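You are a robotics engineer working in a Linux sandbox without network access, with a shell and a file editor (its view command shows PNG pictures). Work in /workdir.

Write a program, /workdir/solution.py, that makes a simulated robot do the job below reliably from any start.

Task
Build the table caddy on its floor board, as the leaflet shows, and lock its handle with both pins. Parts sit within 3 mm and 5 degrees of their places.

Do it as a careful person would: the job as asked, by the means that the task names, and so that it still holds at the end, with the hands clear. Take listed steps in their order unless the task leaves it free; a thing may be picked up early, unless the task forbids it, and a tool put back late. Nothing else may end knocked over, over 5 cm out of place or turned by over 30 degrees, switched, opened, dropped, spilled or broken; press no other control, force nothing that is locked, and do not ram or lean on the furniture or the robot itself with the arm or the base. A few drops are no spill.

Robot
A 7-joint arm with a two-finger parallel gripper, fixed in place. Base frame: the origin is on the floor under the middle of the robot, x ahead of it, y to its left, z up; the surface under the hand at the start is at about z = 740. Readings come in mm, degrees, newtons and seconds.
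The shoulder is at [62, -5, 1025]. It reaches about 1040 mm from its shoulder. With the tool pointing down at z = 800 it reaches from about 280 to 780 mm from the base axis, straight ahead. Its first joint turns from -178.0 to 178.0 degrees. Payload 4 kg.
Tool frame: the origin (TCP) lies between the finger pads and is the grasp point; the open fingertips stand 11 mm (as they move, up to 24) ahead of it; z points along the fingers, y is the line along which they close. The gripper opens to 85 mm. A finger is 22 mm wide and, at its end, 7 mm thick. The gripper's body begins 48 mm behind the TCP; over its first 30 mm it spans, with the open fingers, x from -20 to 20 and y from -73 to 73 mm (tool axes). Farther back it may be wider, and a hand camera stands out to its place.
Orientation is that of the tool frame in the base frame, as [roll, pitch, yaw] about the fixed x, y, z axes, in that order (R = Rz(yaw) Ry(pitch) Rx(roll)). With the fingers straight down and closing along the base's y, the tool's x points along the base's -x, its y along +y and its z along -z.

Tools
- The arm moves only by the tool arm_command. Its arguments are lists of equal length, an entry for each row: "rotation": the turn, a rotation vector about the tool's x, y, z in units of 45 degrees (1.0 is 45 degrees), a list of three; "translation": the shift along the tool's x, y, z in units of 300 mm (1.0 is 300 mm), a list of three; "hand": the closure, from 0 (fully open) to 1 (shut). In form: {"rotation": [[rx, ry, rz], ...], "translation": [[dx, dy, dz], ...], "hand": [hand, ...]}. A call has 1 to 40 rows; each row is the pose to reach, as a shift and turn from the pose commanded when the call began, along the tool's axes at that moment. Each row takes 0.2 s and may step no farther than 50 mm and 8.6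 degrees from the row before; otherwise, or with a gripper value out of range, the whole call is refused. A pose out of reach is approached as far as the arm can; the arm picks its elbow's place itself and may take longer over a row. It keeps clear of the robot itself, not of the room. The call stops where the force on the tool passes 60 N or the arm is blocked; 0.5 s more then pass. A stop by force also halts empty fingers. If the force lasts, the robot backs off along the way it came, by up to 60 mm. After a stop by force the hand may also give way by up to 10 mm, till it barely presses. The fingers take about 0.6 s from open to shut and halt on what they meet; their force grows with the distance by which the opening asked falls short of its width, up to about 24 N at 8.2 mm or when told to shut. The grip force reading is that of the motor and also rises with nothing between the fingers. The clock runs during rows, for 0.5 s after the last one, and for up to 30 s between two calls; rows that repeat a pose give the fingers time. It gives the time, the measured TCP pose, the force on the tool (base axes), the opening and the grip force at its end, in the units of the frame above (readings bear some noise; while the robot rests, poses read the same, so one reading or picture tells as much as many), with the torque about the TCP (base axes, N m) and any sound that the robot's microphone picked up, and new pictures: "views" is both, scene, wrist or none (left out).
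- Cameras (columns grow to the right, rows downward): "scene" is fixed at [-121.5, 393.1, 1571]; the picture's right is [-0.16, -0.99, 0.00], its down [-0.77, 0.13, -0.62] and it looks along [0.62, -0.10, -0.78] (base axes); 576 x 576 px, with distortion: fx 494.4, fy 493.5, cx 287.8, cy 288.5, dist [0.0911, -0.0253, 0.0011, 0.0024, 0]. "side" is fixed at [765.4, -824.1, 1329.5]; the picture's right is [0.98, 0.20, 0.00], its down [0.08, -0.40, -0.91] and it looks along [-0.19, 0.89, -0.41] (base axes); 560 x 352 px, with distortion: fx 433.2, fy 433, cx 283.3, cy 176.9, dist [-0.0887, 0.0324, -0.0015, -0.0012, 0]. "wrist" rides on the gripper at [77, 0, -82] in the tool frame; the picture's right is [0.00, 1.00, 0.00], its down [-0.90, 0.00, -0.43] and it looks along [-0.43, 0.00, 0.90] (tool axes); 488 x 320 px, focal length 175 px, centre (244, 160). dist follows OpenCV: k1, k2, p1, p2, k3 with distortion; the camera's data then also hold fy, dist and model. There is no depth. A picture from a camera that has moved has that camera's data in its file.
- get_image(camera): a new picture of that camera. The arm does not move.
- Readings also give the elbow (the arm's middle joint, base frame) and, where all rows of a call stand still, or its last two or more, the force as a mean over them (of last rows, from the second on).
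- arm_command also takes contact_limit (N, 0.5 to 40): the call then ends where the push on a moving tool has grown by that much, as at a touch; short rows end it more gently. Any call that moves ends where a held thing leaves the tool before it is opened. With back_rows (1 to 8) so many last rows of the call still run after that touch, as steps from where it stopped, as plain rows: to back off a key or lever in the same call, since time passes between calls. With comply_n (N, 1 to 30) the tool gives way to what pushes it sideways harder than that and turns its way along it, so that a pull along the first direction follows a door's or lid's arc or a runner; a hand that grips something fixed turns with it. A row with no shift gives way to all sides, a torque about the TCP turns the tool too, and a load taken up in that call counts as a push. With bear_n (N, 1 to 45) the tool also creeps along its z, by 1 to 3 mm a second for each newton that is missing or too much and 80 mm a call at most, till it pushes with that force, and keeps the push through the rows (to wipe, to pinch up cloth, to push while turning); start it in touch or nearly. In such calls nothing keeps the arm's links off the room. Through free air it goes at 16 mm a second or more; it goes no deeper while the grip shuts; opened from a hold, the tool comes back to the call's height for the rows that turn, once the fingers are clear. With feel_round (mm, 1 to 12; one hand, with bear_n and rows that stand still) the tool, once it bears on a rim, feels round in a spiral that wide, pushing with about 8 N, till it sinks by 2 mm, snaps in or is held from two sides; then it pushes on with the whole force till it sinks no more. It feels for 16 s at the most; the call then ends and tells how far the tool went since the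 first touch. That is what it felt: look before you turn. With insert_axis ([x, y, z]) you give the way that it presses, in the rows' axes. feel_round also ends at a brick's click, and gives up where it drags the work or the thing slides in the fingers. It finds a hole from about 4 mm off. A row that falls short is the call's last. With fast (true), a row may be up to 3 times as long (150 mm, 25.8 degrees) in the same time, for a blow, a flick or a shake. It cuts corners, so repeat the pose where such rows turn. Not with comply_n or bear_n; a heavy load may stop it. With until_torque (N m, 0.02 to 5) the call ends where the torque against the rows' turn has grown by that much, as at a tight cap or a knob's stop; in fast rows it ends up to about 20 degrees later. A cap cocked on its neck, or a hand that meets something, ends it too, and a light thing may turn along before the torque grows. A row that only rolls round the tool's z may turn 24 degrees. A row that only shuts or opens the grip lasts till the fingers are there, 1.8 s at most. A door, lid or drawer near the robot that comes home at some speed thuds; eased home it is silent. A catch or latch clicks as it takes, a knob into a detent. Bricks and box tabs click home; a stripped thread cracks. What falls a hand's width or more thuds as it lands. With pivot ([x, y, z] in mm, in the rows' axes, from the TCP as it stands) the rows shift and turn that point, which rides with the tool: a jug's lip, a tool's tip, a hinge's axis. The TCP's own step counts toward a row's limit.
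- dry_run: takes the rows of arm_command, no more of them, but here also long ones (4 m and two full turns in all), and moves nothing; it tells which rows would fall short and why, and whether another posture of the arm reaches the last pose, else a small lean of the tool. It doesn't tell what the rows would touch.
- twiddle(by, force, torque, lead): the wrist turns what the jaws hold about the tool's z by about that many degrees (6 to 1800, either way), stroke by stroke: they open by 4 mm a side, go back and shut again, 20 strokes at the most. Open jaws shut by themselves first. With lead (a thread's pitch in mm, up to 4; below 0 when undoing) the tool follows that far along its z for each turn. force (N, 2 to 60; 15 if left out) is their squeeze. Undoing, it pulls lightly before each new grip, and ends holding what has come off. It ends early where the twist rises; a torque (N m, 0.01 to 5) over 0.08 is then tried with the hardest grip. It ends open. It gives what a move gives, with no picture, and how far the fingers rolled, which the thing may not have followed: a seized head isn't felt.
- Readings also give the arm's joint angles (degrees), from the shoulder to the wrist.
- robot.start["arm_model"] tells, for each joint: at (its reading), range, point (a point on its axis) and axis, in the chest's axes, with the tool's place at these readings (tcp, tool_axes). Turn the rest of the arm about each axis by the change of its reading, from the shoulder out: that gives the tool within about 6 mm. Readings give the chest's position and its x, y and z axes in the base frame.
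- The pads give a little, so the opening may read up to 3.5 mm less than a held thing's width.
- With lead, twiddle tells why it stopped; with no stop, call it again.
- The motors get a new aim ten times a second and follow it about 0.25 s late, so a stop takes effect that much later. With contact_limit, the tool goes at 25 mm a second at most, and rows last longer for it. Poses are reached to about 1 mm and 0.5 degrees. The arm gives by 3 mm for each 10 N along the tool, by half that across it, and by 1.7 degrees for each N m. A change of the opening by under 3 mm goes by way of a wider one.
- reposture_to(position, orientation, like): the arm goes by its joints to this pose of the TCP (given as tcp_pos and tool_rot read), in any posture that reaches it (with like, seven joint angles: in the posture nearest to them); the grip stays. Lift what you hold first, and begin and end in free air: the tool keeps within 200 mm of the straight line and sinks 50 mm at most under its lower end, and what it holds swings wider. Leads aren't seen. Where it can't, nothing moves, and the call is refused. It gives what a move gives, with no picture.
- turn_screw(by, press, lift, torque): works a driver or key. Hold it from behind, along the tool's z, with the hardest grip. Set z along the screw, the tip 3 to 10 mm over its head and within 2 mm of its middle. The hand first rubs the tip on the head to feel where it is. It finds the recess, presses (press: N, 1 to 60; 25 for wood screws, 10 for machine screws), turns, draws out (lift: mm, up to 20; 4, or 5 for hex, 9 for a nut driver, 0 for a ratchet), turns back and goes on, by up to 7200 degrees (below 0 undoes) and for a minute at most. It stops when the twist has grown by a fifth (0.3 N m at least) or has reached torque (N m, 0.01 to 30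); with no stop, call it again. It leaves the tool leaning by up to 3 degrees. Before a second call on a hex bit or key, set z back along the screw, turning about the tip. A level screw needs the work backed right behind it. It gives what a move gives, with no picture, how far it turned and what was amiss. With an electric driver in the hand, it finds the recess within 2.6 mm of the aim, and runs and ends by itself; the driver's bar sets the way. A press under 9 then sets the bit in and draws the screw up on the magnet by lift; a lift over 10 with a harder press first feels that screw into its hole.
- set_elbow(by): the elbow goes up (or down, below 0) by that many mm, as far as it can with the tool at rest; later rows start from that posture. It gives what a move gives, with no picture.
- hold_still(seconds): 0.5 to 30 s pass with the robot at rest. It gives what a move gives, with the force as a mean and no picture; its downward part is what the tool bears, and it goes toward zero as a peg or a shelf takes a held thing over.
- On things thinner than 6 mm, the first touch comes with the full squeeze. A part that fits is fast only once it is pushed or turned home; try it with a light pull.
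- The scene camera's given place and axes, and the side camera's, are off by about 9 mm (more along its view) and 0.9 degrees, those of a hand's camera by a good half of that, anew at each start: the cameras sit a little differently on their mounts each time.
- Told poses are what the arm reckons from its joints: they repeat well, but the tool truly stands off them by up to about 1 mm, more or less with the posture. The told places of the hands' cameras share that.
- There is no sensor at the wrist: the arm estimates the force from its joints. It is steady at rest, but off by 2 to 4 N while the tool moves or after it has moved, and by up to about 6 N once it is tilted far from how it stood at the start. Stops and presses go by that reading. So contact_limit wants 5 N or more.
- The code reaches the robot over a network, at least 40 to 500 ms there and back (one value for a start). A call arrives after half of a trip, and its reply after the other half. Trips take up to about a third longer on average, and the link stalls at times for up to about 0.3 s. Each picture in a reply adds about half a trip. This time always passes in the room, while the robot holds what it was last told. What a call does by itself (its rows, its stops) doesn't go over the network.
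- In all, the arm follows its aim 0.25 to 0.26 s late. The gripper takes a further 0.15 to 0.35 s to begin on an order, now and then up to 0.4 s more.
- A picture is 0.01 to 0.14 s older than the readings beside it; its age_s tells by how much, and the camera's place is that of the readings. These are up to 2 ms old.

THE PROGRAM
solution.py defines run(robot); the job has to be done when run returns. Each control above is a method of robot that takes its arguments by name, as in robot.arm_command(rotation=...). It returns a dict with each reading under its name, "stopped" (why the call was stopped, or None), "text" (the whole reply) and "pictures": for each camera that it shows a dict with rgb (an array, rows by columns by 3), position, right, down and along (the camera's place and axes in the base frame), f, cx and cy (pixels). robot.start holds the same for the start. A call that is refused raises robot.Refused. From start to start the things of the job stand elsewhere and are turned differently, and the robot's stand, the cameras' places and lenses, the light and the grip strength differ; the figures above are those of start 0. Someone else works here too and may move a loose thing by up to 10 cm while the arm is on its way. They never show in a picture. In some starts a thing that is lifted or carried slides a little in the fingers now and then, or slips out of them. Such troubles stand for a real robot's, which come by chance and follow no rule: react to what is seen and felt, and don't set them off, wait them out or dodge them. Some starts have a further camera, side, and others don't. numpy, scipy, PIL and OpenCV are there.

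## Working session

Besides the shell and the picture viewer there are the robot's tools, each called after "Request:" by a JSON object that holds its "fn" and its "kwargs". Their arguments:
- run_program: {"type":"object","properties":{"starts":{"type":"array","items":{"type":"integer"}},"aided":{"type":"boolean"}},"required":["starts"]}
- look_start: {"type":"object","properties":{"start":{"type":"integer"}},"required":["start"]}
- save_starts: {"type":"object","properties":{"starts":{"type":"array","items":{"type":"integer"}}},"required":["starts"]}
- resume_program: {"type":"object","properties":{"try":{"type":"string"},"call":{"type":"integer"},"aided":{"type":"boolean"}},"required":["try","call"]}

Start 0 reads:
time: 0.0
tcp_pos: [471.4, 270.7, 1026.4]
tool_rot: [-180.0, 0.0, -180.0]
force: [0.0, 0.0, 0.0]
wrist_torque: [0.0, 0.0, 0.0]
width: 85.1
grip_force: 0.1
joint angles: [23.2, 27.2, -16.3, 75.7, 7.5, 78.1, 140.7]
elbow: [238.1, 70.0, 1399.9]
chest position: [0.0, 0.0, 1024.9]
chest axes: [[1.0, 0.0002, 0.0], [-0.0002, 1.0, 0.0], [0.0, 0.0, 1.0]]
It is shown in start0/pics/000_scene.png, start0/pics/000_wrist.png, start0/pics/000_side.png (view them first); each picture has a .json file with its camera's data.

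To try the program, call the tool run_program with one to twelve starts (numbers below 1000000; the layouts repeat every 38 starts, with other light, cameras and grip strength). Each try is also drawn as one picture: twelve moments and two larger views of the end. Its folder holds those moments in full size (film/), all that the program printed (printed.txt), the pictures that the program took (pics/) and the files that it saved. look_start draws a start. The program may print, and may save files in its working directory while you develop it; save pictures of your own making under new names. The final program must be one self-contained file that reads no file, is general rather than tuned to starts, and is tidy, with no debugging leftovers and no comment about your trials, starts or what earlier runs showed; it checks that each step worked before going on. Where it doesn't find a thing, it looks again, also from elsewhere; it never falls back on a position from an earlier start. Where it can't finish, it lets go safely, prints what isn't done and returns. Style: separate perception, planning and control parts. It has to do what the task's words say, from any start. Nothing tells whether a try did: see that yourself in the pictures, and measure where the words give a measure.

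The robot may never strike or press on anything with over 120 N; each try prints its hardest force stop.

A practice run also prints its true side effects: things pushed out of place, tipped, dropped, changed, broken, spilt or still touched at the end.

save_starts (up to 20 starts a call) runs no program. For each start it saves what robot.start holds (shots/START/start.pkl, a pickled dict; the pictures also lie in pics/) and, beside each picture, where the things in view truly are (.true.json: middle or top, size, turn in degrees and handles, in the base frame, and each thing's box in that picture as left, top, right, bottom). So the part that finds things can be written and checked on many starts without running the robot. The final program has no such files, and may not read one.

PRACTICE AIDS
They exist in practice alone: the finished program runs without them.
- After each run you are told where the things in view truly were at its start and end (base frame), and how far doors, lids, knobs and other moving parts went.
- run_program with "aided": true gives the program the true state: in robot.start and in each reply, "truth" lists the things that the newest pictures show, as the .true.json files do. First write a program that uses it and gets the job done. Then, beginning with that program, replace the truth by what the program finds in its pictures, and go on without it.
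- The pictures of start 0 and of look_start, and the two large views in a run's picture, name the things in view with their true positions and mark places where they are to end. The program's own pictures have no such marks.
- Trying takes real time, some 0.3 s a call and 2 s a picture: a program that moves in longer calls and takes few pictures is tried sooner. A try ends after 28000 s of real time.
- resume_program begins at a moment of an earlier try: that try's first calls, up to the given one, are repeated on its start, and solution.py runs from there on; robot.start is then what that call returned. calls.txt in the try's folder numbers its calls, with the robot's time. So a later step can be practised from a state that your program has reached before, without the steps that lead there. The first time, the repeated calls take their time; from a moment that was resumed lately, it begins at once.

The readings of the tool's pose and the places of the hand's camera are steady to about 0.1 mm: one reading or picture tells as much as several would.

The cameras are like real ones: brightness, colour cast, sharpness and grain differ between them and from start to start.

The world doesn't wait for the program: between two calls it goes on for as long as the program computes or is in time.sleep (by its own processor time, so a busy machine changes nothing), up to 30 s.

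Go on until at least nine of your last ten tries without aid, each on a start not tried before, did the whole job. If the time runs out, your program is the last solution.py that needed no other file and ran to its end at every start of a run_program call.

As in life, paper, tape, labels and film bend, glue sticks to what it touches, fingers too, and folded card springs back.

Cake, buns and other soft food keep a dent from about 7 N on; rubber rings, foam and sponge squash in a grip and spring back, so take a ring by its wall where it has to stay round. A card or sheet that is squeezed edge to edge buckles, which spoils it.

```bash
cd /workdir; ls -laR . | head -50; cat start0/pics/*.json; nproc; free -g; python3 -V; pip list 2>/dev/null
```

```text
.:
total 16
drwxr-xr-x  4 agent agent 4096 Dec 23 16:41 .
drwxr-xr-x 22 root  root  4096 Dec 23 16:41 ..
drwxr-xr-x  2 agent agent 4096 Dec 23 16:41 pics
drwxr-xr-x  3 agent agent 4096 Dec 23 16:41 start0

./pics:
total 8
drwxr-xr-x 2 agent agent 4096 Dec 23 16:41 .
drwxr-xr-x 4 agent agent 4096 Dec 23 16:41 ..

./start0:
total 12
drwxr-xr-x 3 agent agent 4096 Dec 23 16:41 .
drwxr-xr-x 4 agent agent 4096 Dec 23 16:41 ..
drwxr-xr-x 2 agent agent 4096 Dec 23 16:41 pics

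./start0/pics:
total 1072
drwxr-xr-x 2 agent agent   4096 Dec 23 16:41 .
drwxr-xr-x 3 agent agent   4096 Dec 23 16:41 ..
-rw-r--r-- 1 agent agent    275 Jan  1  1970 000_scene.json
-rw-r--r-- 1 agent agent 549402 Jan  1  1970 000_scene.png
-rw-r--r-- 1 agent agent    274 Jan  1  1970 000_side.json
-rw-r--r-- 1 agent agent 297366 Jan  1  1970 000_side.png
-rw-r--r-- 1 agent agent    194 Jan  1  1970 000_wrist.json
-rw-r--r-- 1 agent agent 222831 Jan  1  1970 000_wrist.png
{"position": [-121.5, 393.1, 1571.0], "right": [-0.1633, -0.9866, 0.0], "down": [-0.7704, 0.1275, -0.6246], "along": [0.6162, -0.102, -0.7809], "f": 494.4, "cx": 287.8, "cy": 288.5, "fy": 493.5, "dist": [0.0911, -0.0253, 0.0011, 0.0024, 0], "model": "radial", "age_s": 0.114}{"position": [765.4, -824.1, 1329.5], "right": [0.9789, 0.2045, 0.0], "down": [0.084, -0.402, -0.9118], "along": [-0.1865, 0.8925, -0.4106], "f": 433.2, "cx": 283.3, "cy": 176.9, "fy": 433.0, "dist": [-0.0887, 0.0324, -0.0015, -0.0012, 0], "model": "radial", "age_s": 0.086}{"position": [394.3, 269.8, 1107.8], "right": [-0.0001, 1.0, 0.0005], "down": [0.9032, -0.0001, 0.4293], "along": [0.4293, 0.0005, -0.9032], "f": 174.6, "cx": 244.0, "cy": 160.0, "age_s": 0.102}2
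               total        used        free      shared  buff/cache   available
Mem:               3           0           3           0           0           3
Swap:              0           0           0
Python 3.13.15
```

View /workdir/start0/pics/000_scene.png

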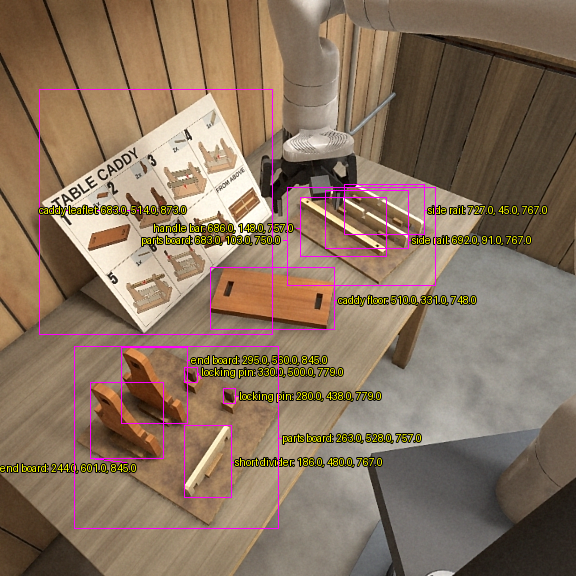

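View /workdir/start0/pics/000_wrist.png

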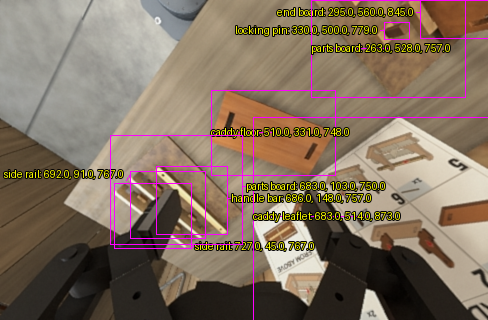

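View /workdir/start0/pics/000_side.png

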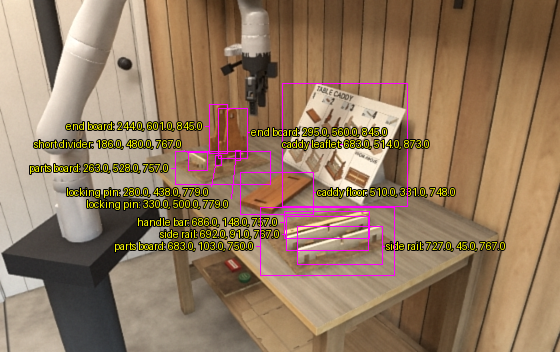

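Request:
{"fn": "save_starts", "kwargs": {"starts": [0,1,2,3,4,5,6,7,8,9,10,11,12,13,14,15,16,17,18,19]}}

```text
shots/0: start.pkl, pics/000_scene.true.json, pics/000_wrist.true.json, pics/000_side.true.json
shots/1: start.pkl, pics/000_scene.true.json, pics/000_wrist.true.json, pics/000_side.true.json
shots/2: start.pkl, pics/000_scene.true.json, pics/000_wrist.true.json, pics/000_side.true.json
shots/3: start.pkl, pics/000_scene.true.json, pics/000_wrist.true.json, pics/000_side.true.json
shots/4: start.pkl, pics/000_scene.true.json, pics/000_wrist.true.json, pics/000_side.true.json
shots/5: start.pkl, pics/000_scene.true.json, pics/000_wrist.true.json, pics/000_side.true.json
shots/6: start.pkl, pics/000_scene.true.json, pics/000_wrist.true.json, pics/000_side.true.json
shots/7: start.pkl, pics/000_scene.true.json, pics/000_wrist.true.json, pics/000_side.true.json
shots/8: start.pkl, pics/000_scene.true.json, pics/000_wrist.true.json, pics/000_side.true.json
shots/9: start.pkl, pics/000_scene.true.json, pics/000_wrist.true.json, pics/000_side.true.json
shots/10: start.pkl, pics/000_scene.true.json, pics/000_wrist.true.json, pics/000_side.true.json
shots/11: start.pkl, pics/000_scene.true.json, pics/000_wrist.true.json, pics/000_side.true.json
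shots/12: start.pkl, pics/000_scene.true.json, pics/000_wrist.true.json, pics/000_side.true.json
shots/13: start.pkl, pics/000_scene.true.json, pics/000_wrist.true.json, pics/000_side.true.json
shots/14: start.pkl, pics/000_scene.true.json, pics/000_wrist.true.json, pics/000_side.true.json
shots/15: start.pkl, pics/000_scene.true.json, pics/000_wrist.true.json, pics/000_side.true.json
shots/16: start.pkl, pics/000_scene.true.json, pics/000_wrist.true.json, pics/000_side.true.json
shots/17: start.pkl, pics/000_scene.true.json, pics/000_wrist.true.json, pics/000_side.true.json
shots/18: start.pkl, pics/000_scene.true.json, pics/000_wrist.true.json, pics/000_side.true.json
shots/19: start.pkl, pics/000_scene.true.json, pics/000_wrist.true.json, pics/000_side.true.json
```

```bash
cd /workdir; python3 -c "
import numpy, scipy, cv2, PIL; print(numpy.__version__, scipy.__version__, cv2.__version__, PIL.__version__)"; python3 -c "import matplotlib; print(matplotlib.__version__)"; python3 -c "import numba"; which gcc g++
```

```text
2.3.5 1.16.1 4.12.0 12.3.0
Traceback (most recent call last):
  File "<string>", line 1, in <module>
    import matplotlib; print(matplotlib.__version__)
    ^^^^^^^^^^^^^^^^^
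ModuleNotFoundError: No module named 'matplotlib'
Traceback (most recent call last):
  File "<string>", line 1, in <module>
    import numba
ModuleNotFoundError: No module named 'numba'
which: no gcc in (/usr/local/sbin:/usr/local/bin:/usr/sbin:/usr/bin:/sbin:/bin)
which: no g++ in (/usr/local/sbin:/usr/local/bin:/usr/sbin:/usr/bin:/sbin:/bin)
```

Request:
{"fn": "save_starts", "kwargs": {"starts": [20,21,22,23,24,25,26,27,28,29,30,31,32,33,34,35,36,37]}}

```text
shots/20: start.pkl, pics/000_scene.true.json, pics/000_wrist.true.json, pics/000_side.true.json
shots/21: start.pkl, pics/000_scene.true.json, pics/000_wrist.true.json, pics/000_side.true.json
shots/22: start.pkl, pics/000_scene.true.json, pics/000_wrist.true.json, pics/000_side.true.json
shots/23: start.pkl, pics/000_scene.true.json, pics/000_wrist.true.json, pics/000_side.true.json
shots/24: start.pkl, pics/000_scene.true.json, pics/000_wrist.true.json, pics/000_side.true.json
shots/25: start.pkl, pics/000_scene.true.json, pics/000_wrist.true.json, pics/000_side.true.json
shots/26: start.pkl, pics/000_scene.true.json, pics/000_wrist.true.json, pics/000_side.true.json
shots/27: start.pkl, pics/000_scene.true.json, pics/000_wrist.true.json, pics/000_side.true.json
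shots/28: start.pkl, pics/000_scene.true.json, pics/000_wrist.true.json, pics/000_side.true.json
shots/29: start.pkl, pics/000_scene.true.json, pics/000_wrist.true.json, pics/000_side.true.json
shots/30: start.pkl, pics/000_scene.true.json, pics/000_wrist.true.json, pics/000_side.true.json
shots/31: start.pkl, pics/000_scene.true.json, pics/000_wrist.true.json, pics/000_side.true.json
shots/32: start.pkl, pics/000_scene.true.json, pics/000_wrist.true.json, pics/000_side.true.json
shots/33: start.pkl, pics/000_scene.true.json, pics/000_wrist.true.json, pics/000_side.true.json
shots/34: start.pkl, pics/000_scene.true.json, pics/000_wrist.true.json, pics/000_side.true.json
shots/35: start.pkl, pics/000_scene.true.json, pics/000_wrist.true.json, pics/000_side.true.json
shots/36: start.pkl, pics/000_scene.true.json, pics/000_wrist.true.json, pics/000_side.true.json
shots/37: start.pkl, pics/000_scene.true.json, pics/000_wrist.true.json, pics/000_side.true.json
```

```bash
cd /workdir; ls -la shots/0 shots/0/pics; cat shots/0/pics/000_scene.true.json; python3 -c "
import pickle
s=pickle.load(open('shots/0/start.pkl','rb'))
for k,v in s.items():
    if k=='pictures':
        for c,p in v.items(): print(c,{a:(b if a!='rgb' else b.shape) for a,b in p.items()})
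    else: print(k,repr(v))
"
```

```text
shots/0:
total 2024
drwxr-xr-x  3 agent agent    4096 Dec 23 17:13 .
drwxr-xr-x 40 agent agent    4096 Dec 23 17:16 ..
drwxr-xr-x  2 agent agent    4096 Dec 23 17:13 pics
-rw-r--r--  1 agent agent 2058416 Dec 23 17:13 start.pkl

shots/0/pics:
total 1080
drwxr-xr-x 2 agent agent   4096 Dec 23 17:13 .
drwxr-xr-x 3 agent agent   4096 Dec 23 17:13 ..
-rw-r--r-- 1 agent agent    275 Jan  1  1970 000_scene.json
-rw-r--r-- 1 agent agent 557749 Jan  1  1970 000_scene.png
-rw-r--r-- 1 agent agent   2065 Jan  1  1970 000_scene.true.json
-rw-r--r-- 1 agent agent    274 Jan  1  1970 000_side.json
-rw-r--r-- 1 agent agent 291160 Jan  1  1970 000_side.png
-rw-r--r-- 1 agent agent   2068 Jan  1  1970 000_side.true.json
-rw-r--r-- 1 agent agent    194 Jan  1  1970 000_wrist.json
-rw-r--r-- 1 agent agent 215153 Jan  1  1970 000_wrist.png
-rw-r--r-- 1 agent agent   1973 Jan  1  1970 000_wrist.true.json
{"time_s": 0.0, "things": [{"name": "caddy floor", "centre": [510.0, 331.0, 748.0], "size": [240.0, 112.0, 16.0], "yaw": 70.0, "tilt": 0, "foot_top_z": [740.0, 756.0], "box": [210, 267, 334, 329]}, {"name": "end board", "centre": [244.0, 601.0, 845.0], "size": [112.0, 12.0, 186.0], "yaw": 51.0, "tilt": 0, "foot_top_z": [751.0, 938.0], "box": [90, 382, 163, 458]}, {"name": "side rail", "centre": [692.0, 91.0, 767.0], "size": [232.0, 8.0, 36.0], "yaw": 37.0, "tilt": 0, "foot_top_z": [749.0, 785.0], "box": [325, 190, 408, 248]}, {"name": "end board", "centre": [295.0, 560.0, 845.0], "size": [112.0, 12.0, 186.0], "yaw": 51.0, "tilt": 0, "foot_top_z": [751.0, 938.0], "box": [121, 347, 187, 423]}, {"name": "side rail", "centre": [727.0, 45.0, 767.0], "size": [232.0, 8.0, 36.0], "yaw": 37.0, "tilt": 0, "foot_top_z": [749.0, 785.0], "box": [344, 184, 424, 234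]}, {"name": "short divider", "centre": [186.0, 480.0, 767.0], "size": [112.0, 8.0, 36.0], "yaw": -39.0, "tilt": 0, "foot_top_z": [749.0, 785.0], "box": [184, 425, 231, 497]}, {"name": "handle bar", "centre": [686.0, 148.0, 757.0], "size": [250.0, 16.0, 16.0], "yaw": -144.0, "tilt": 0, "foot_top_z": [749.0, 765.0], "box": [300, 197, 386, 256]}, {"name": "locking pin", "centre": [280.0, 438.0, 779.0], "size": [8.0, 16.0, 56.0], "yaw": -39.0, "tilt": 0, "foot_top_z": [751.0, 807.0], "box": [223, 388, 235, 403]}, {"name": "locking pin", "centre": [330.0, 500.0, 779.0], "size": [8.0, 16.0, 56.0], "yaw": -39.0, "tilt": 0, "foot_top_z": [751.0, 807.0], "box": [184, 367, 197, 382]}, {"name": "caddy leaflet", "centre": [683.0, 514.0, 873.0], "size": [420.0, 193.0, 265.0], "yaw": -45.0, "tilt": 0, "foot_top_z": [740.0, 1005.0], "box": [39, 89, 272, 334]}, {"name": "parts board", "centre": [683.0, 103.0, 750.0], "size": [210.0, 270.0, 21.0], "yaw": -53.0, "tilt": 0, "foot_top_z": [740.0, 761.0], "box": [287, 187, 435, 285]}, {"name": "parts board", "centre": [263.0, 528.0, 757.0], "size": [210.0, 270.0, 35.0], "yaw": -39.0, "tilt": 0, "foot_top_z": [740.0, 775.0], "box": [74, 346, 278, 528]}]}stopped None
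text 'time: 0.0\ntcp_pos: [471.4, 270.7, 1026.4]\ntool_rot: [-180.0, 0.0, -180.0]\nforce: [0.0, 0.0, 0.0]\nwrist_torque: [0.0, 0.0, 0.0]\nwidth: 85.1\ngrip_force: 0.1\njoint angles: [23.2, 27.2, -16.3, 75.7, 7.5, 78.1, 140.7]\nelbow: [238.1, 70.0, 1399.9]\nchest position: [0.0, 0.0, 1024.9]\nchest axes: [[1.0, 0.0002, 0.0], [-0.0002, 1.0, 0.0], [0.0, 0.0, 1.0]]'
time 0.0
tcp_pos [471.4, 270.7, 1026.4]
tool_rot [-180.0, 0.0, -180.0]
force [0.0, 0.0, 0.0]
wrist_torque [0.0, 0.0, 0.0]
width 85.1
grip_force 0.1
joint angles [23.2, 27.2, -16.3, 75.7, 7.5, 78.1, 140.7]
elbow [238.1, 70.0, 1399.9]
chest position [0.0, 0.0, 1024.9]
chest axes [[1.0, 0.0002, 0.0], [-0.0002, 1.0, 0.0], [0.0, 0.0, 1.0]]
scene {'position': array([-121.5,  393.1, 1571. ]), 'right': array([-0.1633, -0.9866,  0.    ]), 'down': array([-0.7704,  0.1275, -0.6246]), 'along': array([ 0.6162, -0.102 , -0.7809]), 'f': 494.4, 'cx': 287.8, 'cy': 288.5, 'fy': 493.5, 'dist': array([ 0.0911, -0.0253,  0.0011,  0.0024,  0.    ]), 'model': 'radial', 'age_s': 0.114, 'rgb': (576, 576, 3)}
wrist {'position': array([ 394.3,  269.8, 1107.8]), 'right': array([-1.e-04,  1.e+00,  5.e-04]), 'down': array([ 9.032e-01, -1.000e-04,  4.293e-01]), 'along': array([ 4.293e-01,  5.000e-04, -9.032e-01]), 'f': 174.6, 'cx': 244.0, 'cy': 160.0, 'age_s': 0.102, 'rgb': (320, 488, 3)}
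side {'position': array([ 765.4, -824.1, 1329.5]), 'right': array([0.9789, 0.2045, 0.    ]), 'down': array([ 0.084 , -0.402 , -0.9118]), 'along': array([-0.1865,  0.8925, -0.4106]), 'f': 433.2, 'cx': 283.3, 'cy': 176.9, 'fy': 433.0, 'dist': array([-0.0887,  0.0324, -0.0015, -0.0012,  0.    ]), 'model': 'radial', 'age_s': 0.086, 'rgb': (352, 560, 3)}
arm_model {'at': [23.21, 27.23, -16.3, 75.68, 7.52, 78.13, 140.7], 'range': [[-175.0, 175.0], [-126.0, 126.0], [-175.0, 175.0], [2.0, 145.0], [-175.0, 175.0], [-117.0, 117.0], [-175.0, 175.0]], 'point': [[60.0, 0.0, -128.4], [62.1, -4.9, 0.0], [153.1, 27.1, 187.1], [237.7, 70.1, 374.9], [391.6, 204.4, 332.9], [471.7, 270.2, 311.1], [471.5, 270.4, 143.7]], 'axis': [[0.0, 0.0, 1.0], [-0.3941, 0.9191, 0.0], [-0.4206, -0.1803, -0.8892], [-0.6076, 0.7838, 0.1284], [-0.7569, -0.6204, 0.2057], [-0.6339, 0.7735, 0.0004], [0.0003, -0.0003, 1.0]], 'slides': [False, False, False, False, False, False, False], 'tcp': [471.5, 270.5, 1.6], 'tool_axes': [[-1.0, -0.0005, 0.0003], [-0.0005, 1.0, 0.0003], [-0.0003, 0.0003, -1.0]]}
```

```bash
cd /workdir; mkdir -p v; python3 -c "
import cv2
im=cv2.imread('shots/0/pics/000_scene.png')
c=im[80:345,30:285]
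cv2.imwrite('v/a.png',cv2.resize(c,None,fx=4,fy=4,interpolation=cv2.INTER_CUBIC))
c=im[330:540,60:290]
cv2.imwrite('v/b.png',cv2.resize(c,None,fx=5,fy=5,interpolation=cv2.INTER_CUBIC))
c=im[170:340,200:450]
cv2.imwrite('v/c.png',cv2.resize(c,None,fx=5,fy=5,interpolation=cv2.INTER_CUBIC))
import numpy as np
for k in range(0,38,9):
    ims=[cv2.imread(f'shots/{i}/pics/000_scene.png') for i in range(k,min(k+9,38))]
    print([i.shape for i in ims])
"
python3 - <<'E'
import json,pickle,glob
for i in range(38):
    s=pickle.load(open(f'/workdir/shots/{i}/start.pkl','rb'))
    T={}
    for f in glob.glob(f'/workdir/shots/{i}/pics/*.true.json'):
        for t in json.load(open(f))['things']:
            T[(t['name'],tuple(t['centre']))]=t
    print('==',i,s['tcp_pos'],s['tool_rot'],s['joint angles'],[k for k in ('scene','side','wrist') if k in s], s['scene']['position'])
    if i<8:
      for k in sorted(T): t=T[k]; print('   ',t['name'],t['centre'],t['size'],t['yaw'],t['tilt'],t['foot_top_z'])
E
```

```text
[(576, 576, 3), (576, 576, 3), (576, 576, 3), (576, 576, 3), (576, 576, 3), (576, 576, 3), (576, 576, 3), (576, 576, 3), (576, 576, 3)]
[(576, 576, 3), (576, 576, 3), (576, 576, 3), (576, 576, 3), (576, 576, 3), (576, 576, 3), (576, 576, 3), (576, 576, 3), (576, 576, 3)]
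[(576, 576, 3), (576, 576, 3), (576, 576, 3), (576, 576, 3), (576, 576, 3), (576, 576, 3), (576, 576, 3), (576, 576, 3), (576, 576, 3)]
[(576, 576, 3), (576, 576, 3), (576, 576, 3), (576, 576, 3), (576, 576, 3), (576, 576, 3), (576, 576, 3), (576, 576, 3), (576, 576, 3)]
[(576, 576, 3), (576, 576, 3)]Traceback (most recent call last):
  File "<stdin>", line 8, in <module>
KeyError: 'scene'
```

View /workdir/v/a.png

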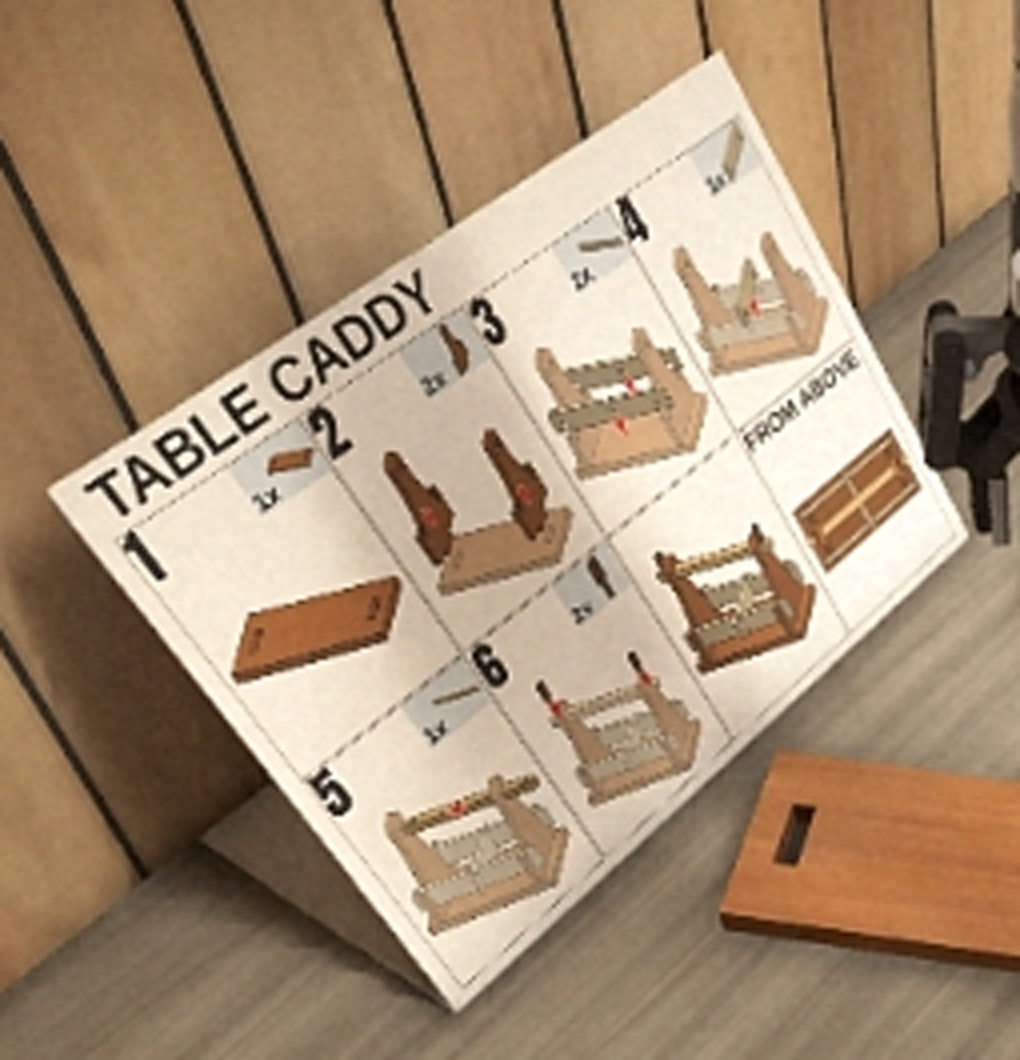

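View /workdir/v/b.png

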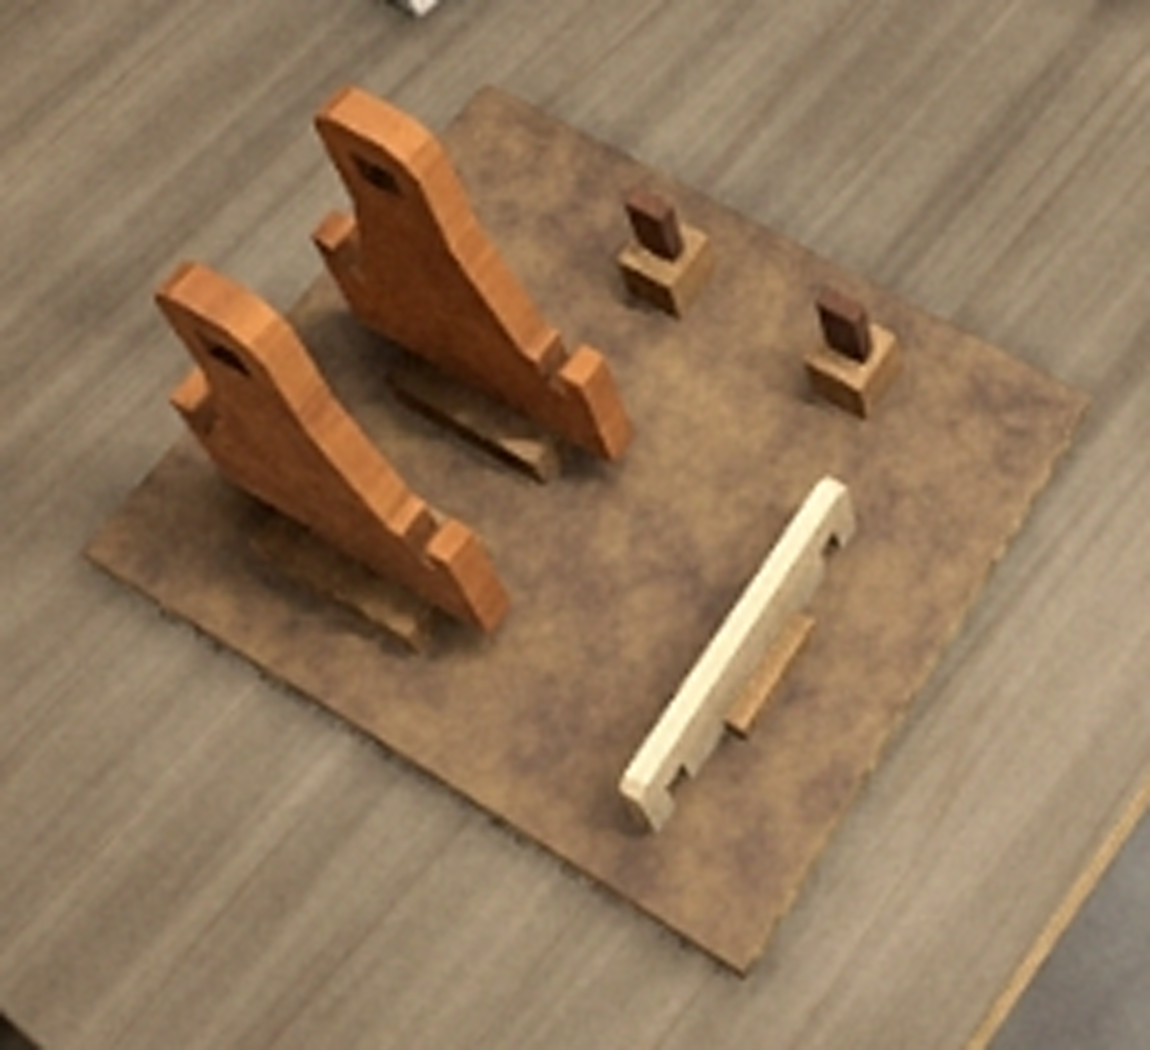

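View /workdir/v/c.png

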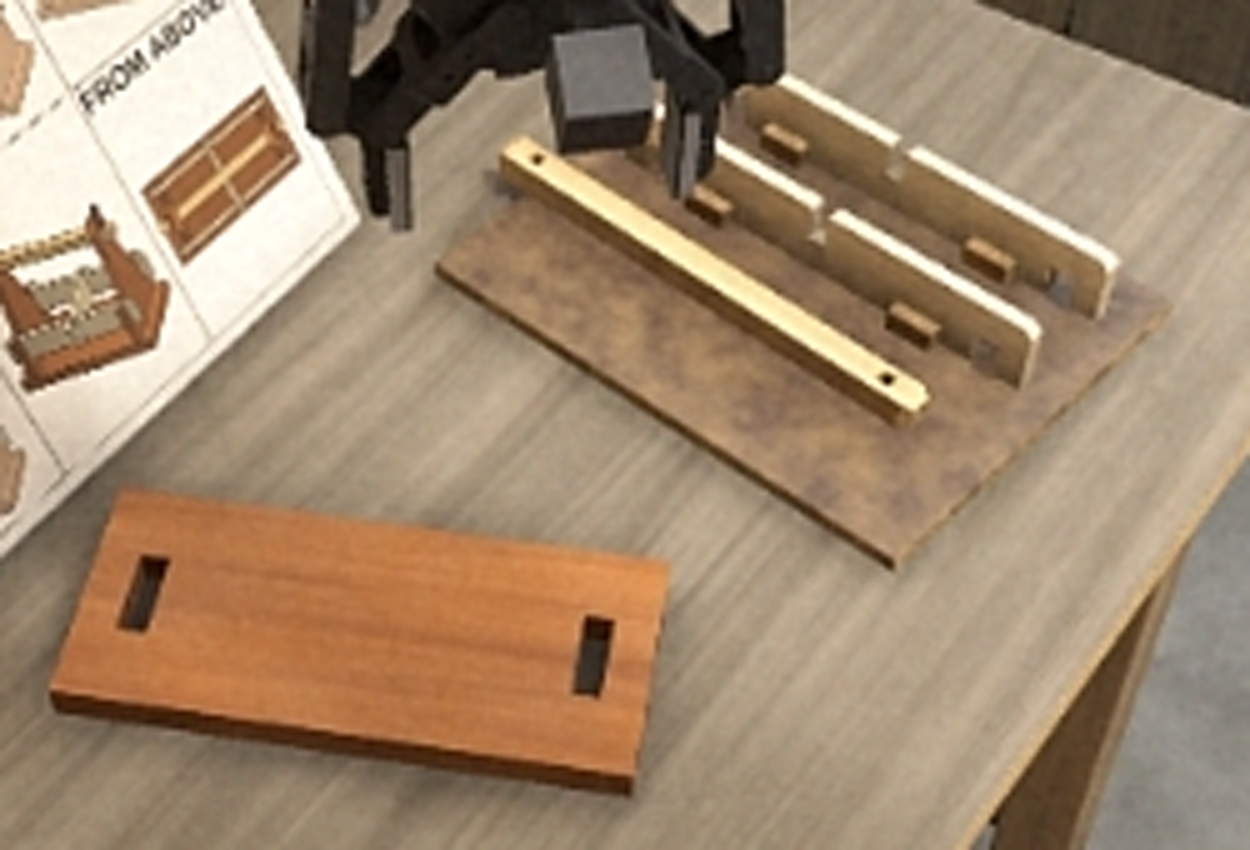

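```bash
cd /workdir; python3 - <<'E'
import json,pickle,glob
for i in range(38):
    s=pickle.load(open(f'/workdir/shots/{i}/start.pkl','rb'))
    T={}
    for f in glob.glob(f'/workdir/shots/{i}/pics/*.true.json'):
        for t in json.load(open(f))['things']:
            T[(t['name'],tuple(t['centre']))]=t
    P=s['pictures']
    print('==',i,s['tcp_pos'],s['tool_rot'],s['joint angles'],'side' in P, P['scene']['position'],P['scene']['f'],P['wrist']['f'],P['wrist']['rgb'].shape, s['chest position'])
    if i<6:
      for k in sorted(T): t=T[k]; print('   ',t['name'],t['centre'],t['size'],t['yaw'],t['tilt'],t['foot_top_z'])
import cv2,numpy as np
for k in range(0,38,12):
    ims=[cv2.resize(cv2.imread(f'shots/{i}/pics/000_scene.png'),(432,432),interpolation=cv2.INTER_AREA) for i in range(k,min(k+12,38))]
    for j,im in enumerate(ims): cv2.putText(im,str(k+j),(5,25),0,0.9,(0,255,255),2)
    while len(ims)<12: ims.append(ims[0]*0)
    cv2.imwrite(f'v/m{k}.png',np.vstack([np.hstack(ims[r*4:r*4+4]) for r in range(3)]))
E
```

```text
== 0 [471.4, 270.7, 1026.4] [-180.0, 0.0, -180.0] [23.2, 27.2, -16.3, 75.7, 7.5, 78.1, 140.7] True [-121.5  393.1 1571. ] 494.4 174.6 (320, 488, 3) [0.0, 0.0, 1024.9]
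    caddy floor [510.0, 331.0, 748.0] [240.0, 112.0, 16.0] 70.0 0 [740.0, 756.0]
    caddy leaflet [683.0, 514.0, 873.0] [420.0, 193.0, 265.0] -45.0 0 [740.0, 1005.0]
    end board [244.0, 601.0, 845.0] [112.0, 12.0, 186.0] 51.0 0 [751.0, 938.0]
    end board [295.0, 560.0, 845.0] [112.0, 12.0, 186.0] 51.0 0 [751.0, 938.0]
    handle bar [686.0, 148.0, 757.0] [250.0, 16.0, 16.0] -144.0 0 [749.0, 765.0]
    locking pin [280.0, 438.0, 779.0] [8.0, 16.0, 56.0] -39.0 0 [751.0, 807.0]
    locking pin [330.0, 500.0, 779.0] [8.0, 16.0, 56.0] -39.0 0 [751.0, 807.0]
    parts board [263.0, 528.0, 757.0] [210.0, 270.0, 35.0] -39.0 0 [740.0, 775.0]
    parts board [683.0, 103.0, 750.0] [210.0, 270.0, 21.0] -53.0 0 [740.0, 761.0]
    short divider [186.0, 480.0, 767.0] [112.0, 8.0, 36.0] -39.0 0 [749.0, 785.0]
    side rail [692.0, 91.0, 767.0] [232.0, 8.0, 36.0] 37.0 0 [749.0, 785.0]
    side rail [727.0, 45.0, 767.0] [232.0, 8.0, 36.0] 37.0 0 [749.0, 785.0]
== 1 [483.2, 248.1, 986.2] [-179.9, 0.0, -179.9] [12.8, 30.4, -28.6, 80.9, 14.8, 72.5, 137.5] True [-532.1  527.5 1766.1] 730.2 174.6 (320, 488, 3) [0.0, -0.0, 1024.7]
    caddy floor [490.0, 497.0, 748.0] [240.0, 112.0, 16.0] -164.0 0 [740.0, 756.0]
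    end board [185.0, 759.0, 845.0] [112.0, 12.0, 186.0] 52.0 0 [751.0, 938.0]
    end board [236.0, 720.0, 845.0] [112.0, 12.0, 186.0] 52.0 0 [751.0, 938.0]
    handle bar [413.0, 310.0, 754.0] [250.0, 16.0, 16.0] 150.0 3 [740.0, 768.0]
    locking pin [223.0, 597.0, 779.0] [8.0, 16.0, 56.0] -38.0 0 [751.0, 807.0]
    locking pin [272.0, 660.0, 779.0] [8.0, 16.0, 56.0] -38.0 0 [751.0, 807.0]
    parts board [629.0, 304.0, 750.0] [210.0, 270.0, 21.0] -44.0 0 [740.0, 761.0]
    short divider [129.0, 638.0, 767.0] [112.0, 8.0, 36.0] -38.0 0 [749.0, 785.0]
    side rail [640.0, 293.0, 767.0] [232.0, 8.0, 36.0] 46.0 0 [749.0, 785.0]
    side rail [682.0, 253.0, 767.0] [232.0, 8.0, 36.0] 46.0 0 [749.0, 785.0]
== 2 [353.5, 293.8, 1060.1] [-180.0, 0.0, -180.0] [42.3, 14.9, -3.4, 86.5, 0.9, 78.6, 134.3] True [-352.6  483.8 1877.2] 754.4 174.6 (320, 488, 3) [0.1, 0.1, 1024.8]
    caddy floor [434.0, 400.0, 748.0] [240.0, 112.0, 16.0] 29.0 0 [740.0, 756.0]
    end board [220.0, 629.0, 845.0] [112.0, 12.0, 186.0] 40.0 0 [751.0, 938.0]
    end board [262.0, 579.0, 845.0] [112.0, 12.0, 186.0] 40.0 0 [751.0, 938.0]
    handle bar [516.0, 156.0, 757.0] [250.0, 16.0, 16.0] 60.0 0 [749.0, 765.0]
    locking pin [224.0, 462.0, 779.0] [8.0, 16.0, 56.0] -50.0 0 [751.0, 807.0]
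    locking pin [285.0, 514.0, 779.0] [8.0, 16.0, 56.0] -50.0 0 [751.0, 807.0]
    parts board [224.0, 554.0, 757.0] [210.0, 270.0, 35.0] -50.0 0 [740.0, 775.0]
    parts board [585.0, 156.0, 750.0] [210.0, 270.0, 21.0] -48.0 0 [740.0, 761.0]
    short divider [140.0, 522.0, 767.0] [112.0, 8.0, 36.0] -50.0 0 [749.0, 785.0]
    side rail [595.0, 145.0, 767.0] [232.0, 8.0, 36.0] 42.0 0 [749.0, 785.0]
    side rail [633.0, 102.0, 767.0] [232.0, 8.0, 36.0] 42.0 0 [749.0, 785.0]
== 3 [84.9, 498.8, 983.1] [-180.0, 0.0, 180.0] [86.9, 28.7, 0.0, 80.2, 0.0, 71.1, 93.0] True [ 445.4 -372.8 1442.3] 558.6 174.6 (320, 488, 3) [-0.0, -0.0, 1024.8]
    caddy floor [441.0, 439.0, 748.0] [240.0, 112.0, 16.0] -47.0 0 [740.0, 756.0]
    end board [143.0, 648.0, 845.0] [112.0, 12.0, 186.0] 56.0 0 [751.0, 938.0]
    end board [197.0, 611.0, 845.0] [112.0, 12.0, 186.0] 56.0 0 [751.0, 938.0]
    handle bar [327.0, 297.0, 748.0] [250.0, 16.0, 16.0] -71.0 0 [740.0, 756.0]
    locking pin [192.0, 488.0, 779.0] [8.0, 16.0, 56.0] -34.0 0 [751.0, 807.0]
    locking pin [237.0, 554.0, 779.0] [8.0, 16.0, 56.0] -34.0 0 [751.0, 807.0]
    parts board [168.0, 577.0, 757.0] [210.0, 270.0, 35.0] -34.0 0 [740.0, 775.0]
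    short divider [95.0, 523.0, 767.0] [112.0, 8.0, 36.0] -34.0 0 [749.0, 785.0]
    side rail [628.0, 176.0, 767.0] [232.0, 8.0, 36.0] 53.0 0 [749.0, 785.0]
    side rail [675.0, 141.0, 767.0] [232.0, 8.0, 36.0] 53.0 0 [749.0, 785.0]
== 4 [383.4, 252.9, 1017.7] [180.0, 0.0, 180.0] [23.5, 16.9, -18.9, 92.9, 5.7, 71.2, 136.4] True [-587.8  599.1 1698.4] 754.4 174.6 (320, 488, 3) [0.1, -0.1, 1024.9]
    caddy floor [386.0, 458.0, 748.0] [240.0, 112.0, 16.0] -141.0 0 [740.0, 756.0]
    end board [147.0, 684.0, 845.0] [112.0, 12.0, 186.0] 31.0 0 [751.0, 938.0]
    end board [181.0, 628.0, 845.0] [112.0, 12.0, 186.0] 31.0 0 [751.0, 938.0]
    handle bar [395.0, 299.0, 748.0] [250.0, 16.0, 16.0] 36.0 0 [740.0, 756.0]
    locking pin [125.0, 518.0, 779.0] [8.0, 16.0, 56.0] -59.0 0 [751.0, 807.0]
    locking pin [193.0, 560.0, 779.0] [8.0, 16.0, 56.0] -59.0 0 [751.0, 807.0]
    parts board [585.0, 191.0, 750.0] [210.0, 270.0, 21.0] -26.0 0 [740.0, 761.0]
    short divider [51.0, 591.0, 767.0] [112.0, 8.0, 36.0] -59.0 0 [749.0, 785.0]
    side rail [599.0, 185.0, 767.0] [232.0, 8.0, 36.0] 64.0 0 [749.0, 785.0]
    side rail [651.0, 159.0, 767.0] [232.0, 8.0, 36.0] 64.0 0 [749.0, 785.0]
== 5 [241.0, 375.6, 1081.2] [-179.9, 0.0, -179.9] [63.4, 14.6, -1.0, 83.0, 0.3, 82.5, 115.7] True [ 718.6 -190.1 1408.7] 604.9 174.6 (320, 488, 3) [0.0, -0.1, 1024.8]
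    caddy floor [338.0, 386.0, 748.0] [240.0, 112.0, 16.0] -37.0 0 [740.0, 756.0]
    end board [157.0, 706.0, 845.0] [112.0, 12.0, 186.0] 57.0 0 [751.0, 938.0]
    end board [211.0, 671.0, 845.0] [112.0, 12.0, 186.0] 57.0 0 [751.0, 938.0]
    handle bar [524.0, 437.0, 753.0] [250.0, 16.0, 16.0] 142.0 3 [740.0, 767.0]
    locking pin [209.0, 547.0, 779.0] [8.0, 16.0, 56.0] -33.0 0 [751.0, 807.0]
    locking pin [252.0, 615.0, 779.0] [8.0, 16.0, 56.0] -33.0 0 [751.0, 807.0]
    parts board [183.0, 636.0, 757.0] [210.0, 270.0, 35.0] -33.0 0 [740.0, 775.0]
    short divider [111.0, 581.0, 767.0] [112.0, 8.0, 36.0] -33.0 0 [749.0, 785.0]
    side rail [580.0, 218.0, 767.0] [232.0, 8.0, 36.0] 42.0 0 [749.0, 785.0]
    side rail [619.0, 175.0, 767.0] [232.0, 8.0, 36.0] 42.0 0 [749.0, 785.0]
== 6 [181.1, 423.5, 1062.0] [179.8, 0.1, 179.9] [69.2, 18.2, -6.7, 81.6, 2.2, 80.1, 104.0] True [ 482.  -329.3 1369.4] 572.4 174.6 (320, 488, 3) [0.1, -0.1, 1024.9]
== 7 [542.5, -36.9, 992.1] [180.0, 0.0, 179.9] [20.3, 29.2, 39.9, 83.6, -19.1, 74.0, -158.8] True [-485.4  638.4 1701.4] 754.4 174.6 (320, 488, 3) [-0.1, 0.1, 1024.9]
== 8 [441.5, 128.0, 1077.6] [-179.9, 0.1, -179.9] [-25.3, 24.0, -65.5, 84.9, 21.9, 85.1, 139.8] True [ 551.1 -645.1 1646.2] 754.4 174.6 (320, 488, 3) [0.1, 0.1, 1025.0]
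== 9 [159.3, 462.1, 1029.3] [-180.0, 0.0, -180.0] [78.4, 23.3, 1.0, 80.0, -0.4, 76.7, 102.7] True [ 498.8 -253.1 1605.2] 570.4 174.6 (320, 488, 3) [-0.1, -0.2, 1024.7]
== 10 [169.5, 426.9, 1004.5] [180.0, 0.0, 180.0] [72.4, 20.3, -4.3, 89.4, 1.5, 70.4, 103.1] True [ 469.5 -208.  1549.5] 584.6 174.6 (320, 488, 3) [-0.1, 0.1, 1024.8]
== 11 [143.4, 437.0, 1013.2] [-180.0, 0.0, -179.9] [77.9, 20.3, -1.5, 87.7, 0.6, 72.0, 100.5] True [ 453.2 -390.2 1369.1] 569.0 174.6 (320, 488, 3) [-0.0, -0.0, 1024.7]
== 12 [194.8, 427.6, 1001.2] [-179.9, 0.0, 179.9] [73.1, 21.3, 1.1, 88.4, -0.4, 70.4, 107.9] True [ 731.5 -362.3 1416.1] 587.9 174.6 (320, 488, 3) [-0.1, -0.0, 1024.7]
== 13 [484.5, 21.5, 1090.1] [180.0, 0.1, 179.9] [-40.3, 32.4, -76.3, 78.7, 31.5, 92.3, 147.8] True [-620.2  733.7 1678.1] 754.4 174.6 (320, 488, 3) [-0.1, -0.0, 1024.8]
== 14 [260.8, 379.0, 1062.9] [180.0, 0.0, 180.0] [59.9, 16.6, -2.8, 83.7, 0.8, 79.7, 117.3] True [-306.1  752.3 1393.7] 644.7 174.6 (320, 488, 3) [0.0, -0.1, 1024.6]
== 15 [178.3, 423.8, 1060.0] [179.9, 0.1, -180.0] [69.5, 18.3, -6.7, 82.0, 2.2, 79.7, 103.7] True [ 584.6 -221.2 1419.3] 652.7 174.6 (320, 488, 3) [-0.2, -0.2, 1024.7]
== 16 [459.5, -14.8, 1039.3] [180.0, 0.0, -180.0] [127.0, -51.6, 74.3, 93.9, 50.0, 99.7, 130.0] True [ 686.  -272.4 1415.6] 754.4 174.6 (320, 488, 3) [0.1, 0.1, 1024.8]
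== 17 [543.0, 27.2, 1015.5] [-180.0, 0.0, -180.0] [-26.7, 34.4, -52.6, 78.2, 27.0, 80.3, 154.6] True [ -78.4  554.  1629.6] 517.0 174.6 (320, 488, 3) [-0.1, 0.2, 1025.0]
== 18 [192.6, 430.4, 1057.8] [-180.0, 0.0, 180.0] [73.0, 19.5, 0.5, 80.4, -0.2, 80.1, 107.5] True [ 788.  -176.3 1450.6] 619.7 174.6 (320, 488, 3) [-0.1, 0.2, 1024.6]
== 19 [143.4, 437.0, 1071.3] [-180.0, 0.0, -179.9] [81.5, 18.4, 3.5, 79.5, -1.1, 82.1, 102.1] True [ 523.6 -155.3 1582. ] 572.6 174.6 (320, 488, 3) [0.0, 0.0, 1024.8]
== 20 [312.9, 337.3, 1075.4] [-180.0, 0.1, -180.0] [51.5, 15.3, -1.9, 83.1, 0.5, 81.5, 126.6] True [ 533.8 -625.7 1631.7] 754.4 174.6 (320, 488, 3) [0.0, 0.0, 1024.5]
== 21 [457.4, 194.9, 982.3] [-180.0, 0.1, -180.0] [0.3, 26.2, -38.1, 91.0, 17.0, 68.6, 138.3] True [ 444.3 -703.2 1681. ] 754.4 174.6 (320, 488, 3) [0.1, 0.2, 1024.9]
== 22 [521.8, -19.6, 1005.6] [-180.0, 0.1, 180.0] [-37.9, 35.2, -61.0, 83.9, 30.9, 78.9, 155.5] True [-401.8  406.6 1464.4] 458.9 174.6 (320, 488, 3) [0.0, 0.0, 1024.8]
== 23 [492.3, 166.5, 1039.9] [179.9, -0.1, -180.0] [-4.6, 27.0, -40.9, 79.3, 17.5, 80.2, 143.8] True [-571.   490.2 1559.5] 744.3 174.6 (320, 488, 3) [0.0, 0.0, 1024.7]
== 24 [315.1, 334.8, 1074.6] [180.0, 0.0, -180.0] [51.0, 15.2, -2.0, 83.4, 0.5, 81.4, 126.9] True [ 566.  -302.3 1440.5] 625.0 174.6 (320, 488, 3) [0.1, 0.2, 1024.7]
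== 25 [528.8, -20.8, 1002.0] [180.0, 0.0, -179.9] [-38.5, 38.0, -64.5, 82.8, 34.3, 80.5, 153.4] True [-252.   634.3 1420.2] 559.4 174.6 (320, 488, 3) [-0.0, 0.0, 1024.7]
== 26 [449.3, 96.8, 1089.8] [-180.0, 0.0, 179.9] [-31.7, 25.7, -70.7, 83.0, 24.1, 88.2, 142.0] True [-194.2  449.4 1502.9] 545.9 174.6 (320, 488, 3) [0.2, 0.2, 1025.0]
== 27 [455.2, 65.0, 1059.3] [-180.0, 0.0, 180.0] [-34.4, 24.0, -64.4, 88.0, 21.8, 81.8, 148.8] True [-296.2  515.7 1416.8] 481.1 174.6 (320, 488, 3) [0.3, -0.0, 1024.8]
== 28 [395.0, 176.8, 1084.1] [179.9, 0.0, -180.0] [-3.8, 12.6, -39.5, 88.3, 8.0, 81.9, 143.9] True [ 433.7 -422.9 1344.7] 563.6 174.6 (320, 488, 3) [0.1, 0.1, 1024.8]
== 29 [457.2, 175.0, 1064.2] [-180.0, 0.0, -179.9] [-7.3, 23.3, -46.8, 81.4, 16.9, 82.5, 140.7] True [-266.5  546.7 1437.4] 523.9 174.6 (320, 488, 3) [-0.1, -0.0, 1024.9]
== 30 [339.0, 310.5, 1066.1] [179.9, 0.0, 180.0] [47.9, 14.9, 0.0, 85.4, 0.0, 79.7, 132.1] True [ 396.  -344.7 1433.3] 567.7 174.6 (320, 488, 3) [-0.0, 0.1, 1024.9]
== 31 [473.6, -108.0, 1082.1] [-179.9, 0.1, -179.9] [8.8, 16.8, 32.8, 82.0, -9.1, 83.7, -156.0] True [-111.8  529.4 1614.8] 476.8 174.6 (320, 488, 3) [0.0, 0.0, 1024.6]
== 32 [538.1, -78.3, 996.8] [-180.0, 0.1, -179.9] [16.5, 29.5, 41.9, 82.9, -20.0, 75.1, -153.1] True [ -37.5  503.5 1602.5] 529.4 174.6 (320, 488, 3) [-0.0, 0.0, 1025.0]
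== 33 [449.8, 95.6, 1090.3] [179.9, 0.0, 179.9] [-28.1, 21.6, -61.1, 83.0, 18.8, 86.3, 147.5] True [-134.7  607.7 1503.2] 569.9 174.6 (320, 488, 3) [0.0, -0.1, 1025.0]
== 34 [396.5, 207.9, 985.7] [180.0, 0.0, -179.9] [6.1, 18.7, -33.7, 99.2, 11.3, 65.4, 137.1] True [-324.5  322.1 1414.4] 452.8 174.6 (320, 488, 3) [0.1, 0.3, 1024.9]
== 35 [422.8, 180.3, 1041.7] [-180.0, 0.0, 180.0] [-0.8, 17.6, -36.5, 90.1, 10.7, 75.8, 143.0] True [-451.3  595.8 1805. ] 754.4 174.6 (320, 488, 3) [0.1, 0.1, 1024.8]
== 36 [415.8, 195.9, 1011.2] [-180.0, 0.0, -180.0] [3.1, 18.8, -34.4, 94.2, 11.1, 70.5, 140.2] True [-563.8  586.5 1578.7] 754.4 174.6 (320, 488, 3) [0.0, 0.1, 1024.8]
== 37 [288.1, 366.5, 1024.4] [180.0, -0.1, -180.0] [57.2, 18.2, -1.0, 88.6, 0.3, 73.3, 121.8] True [-215.5  672.6 1529.7] 535.6 174.6 (320, 488, 3) [-0.2, 0.1, 1024.9]
```

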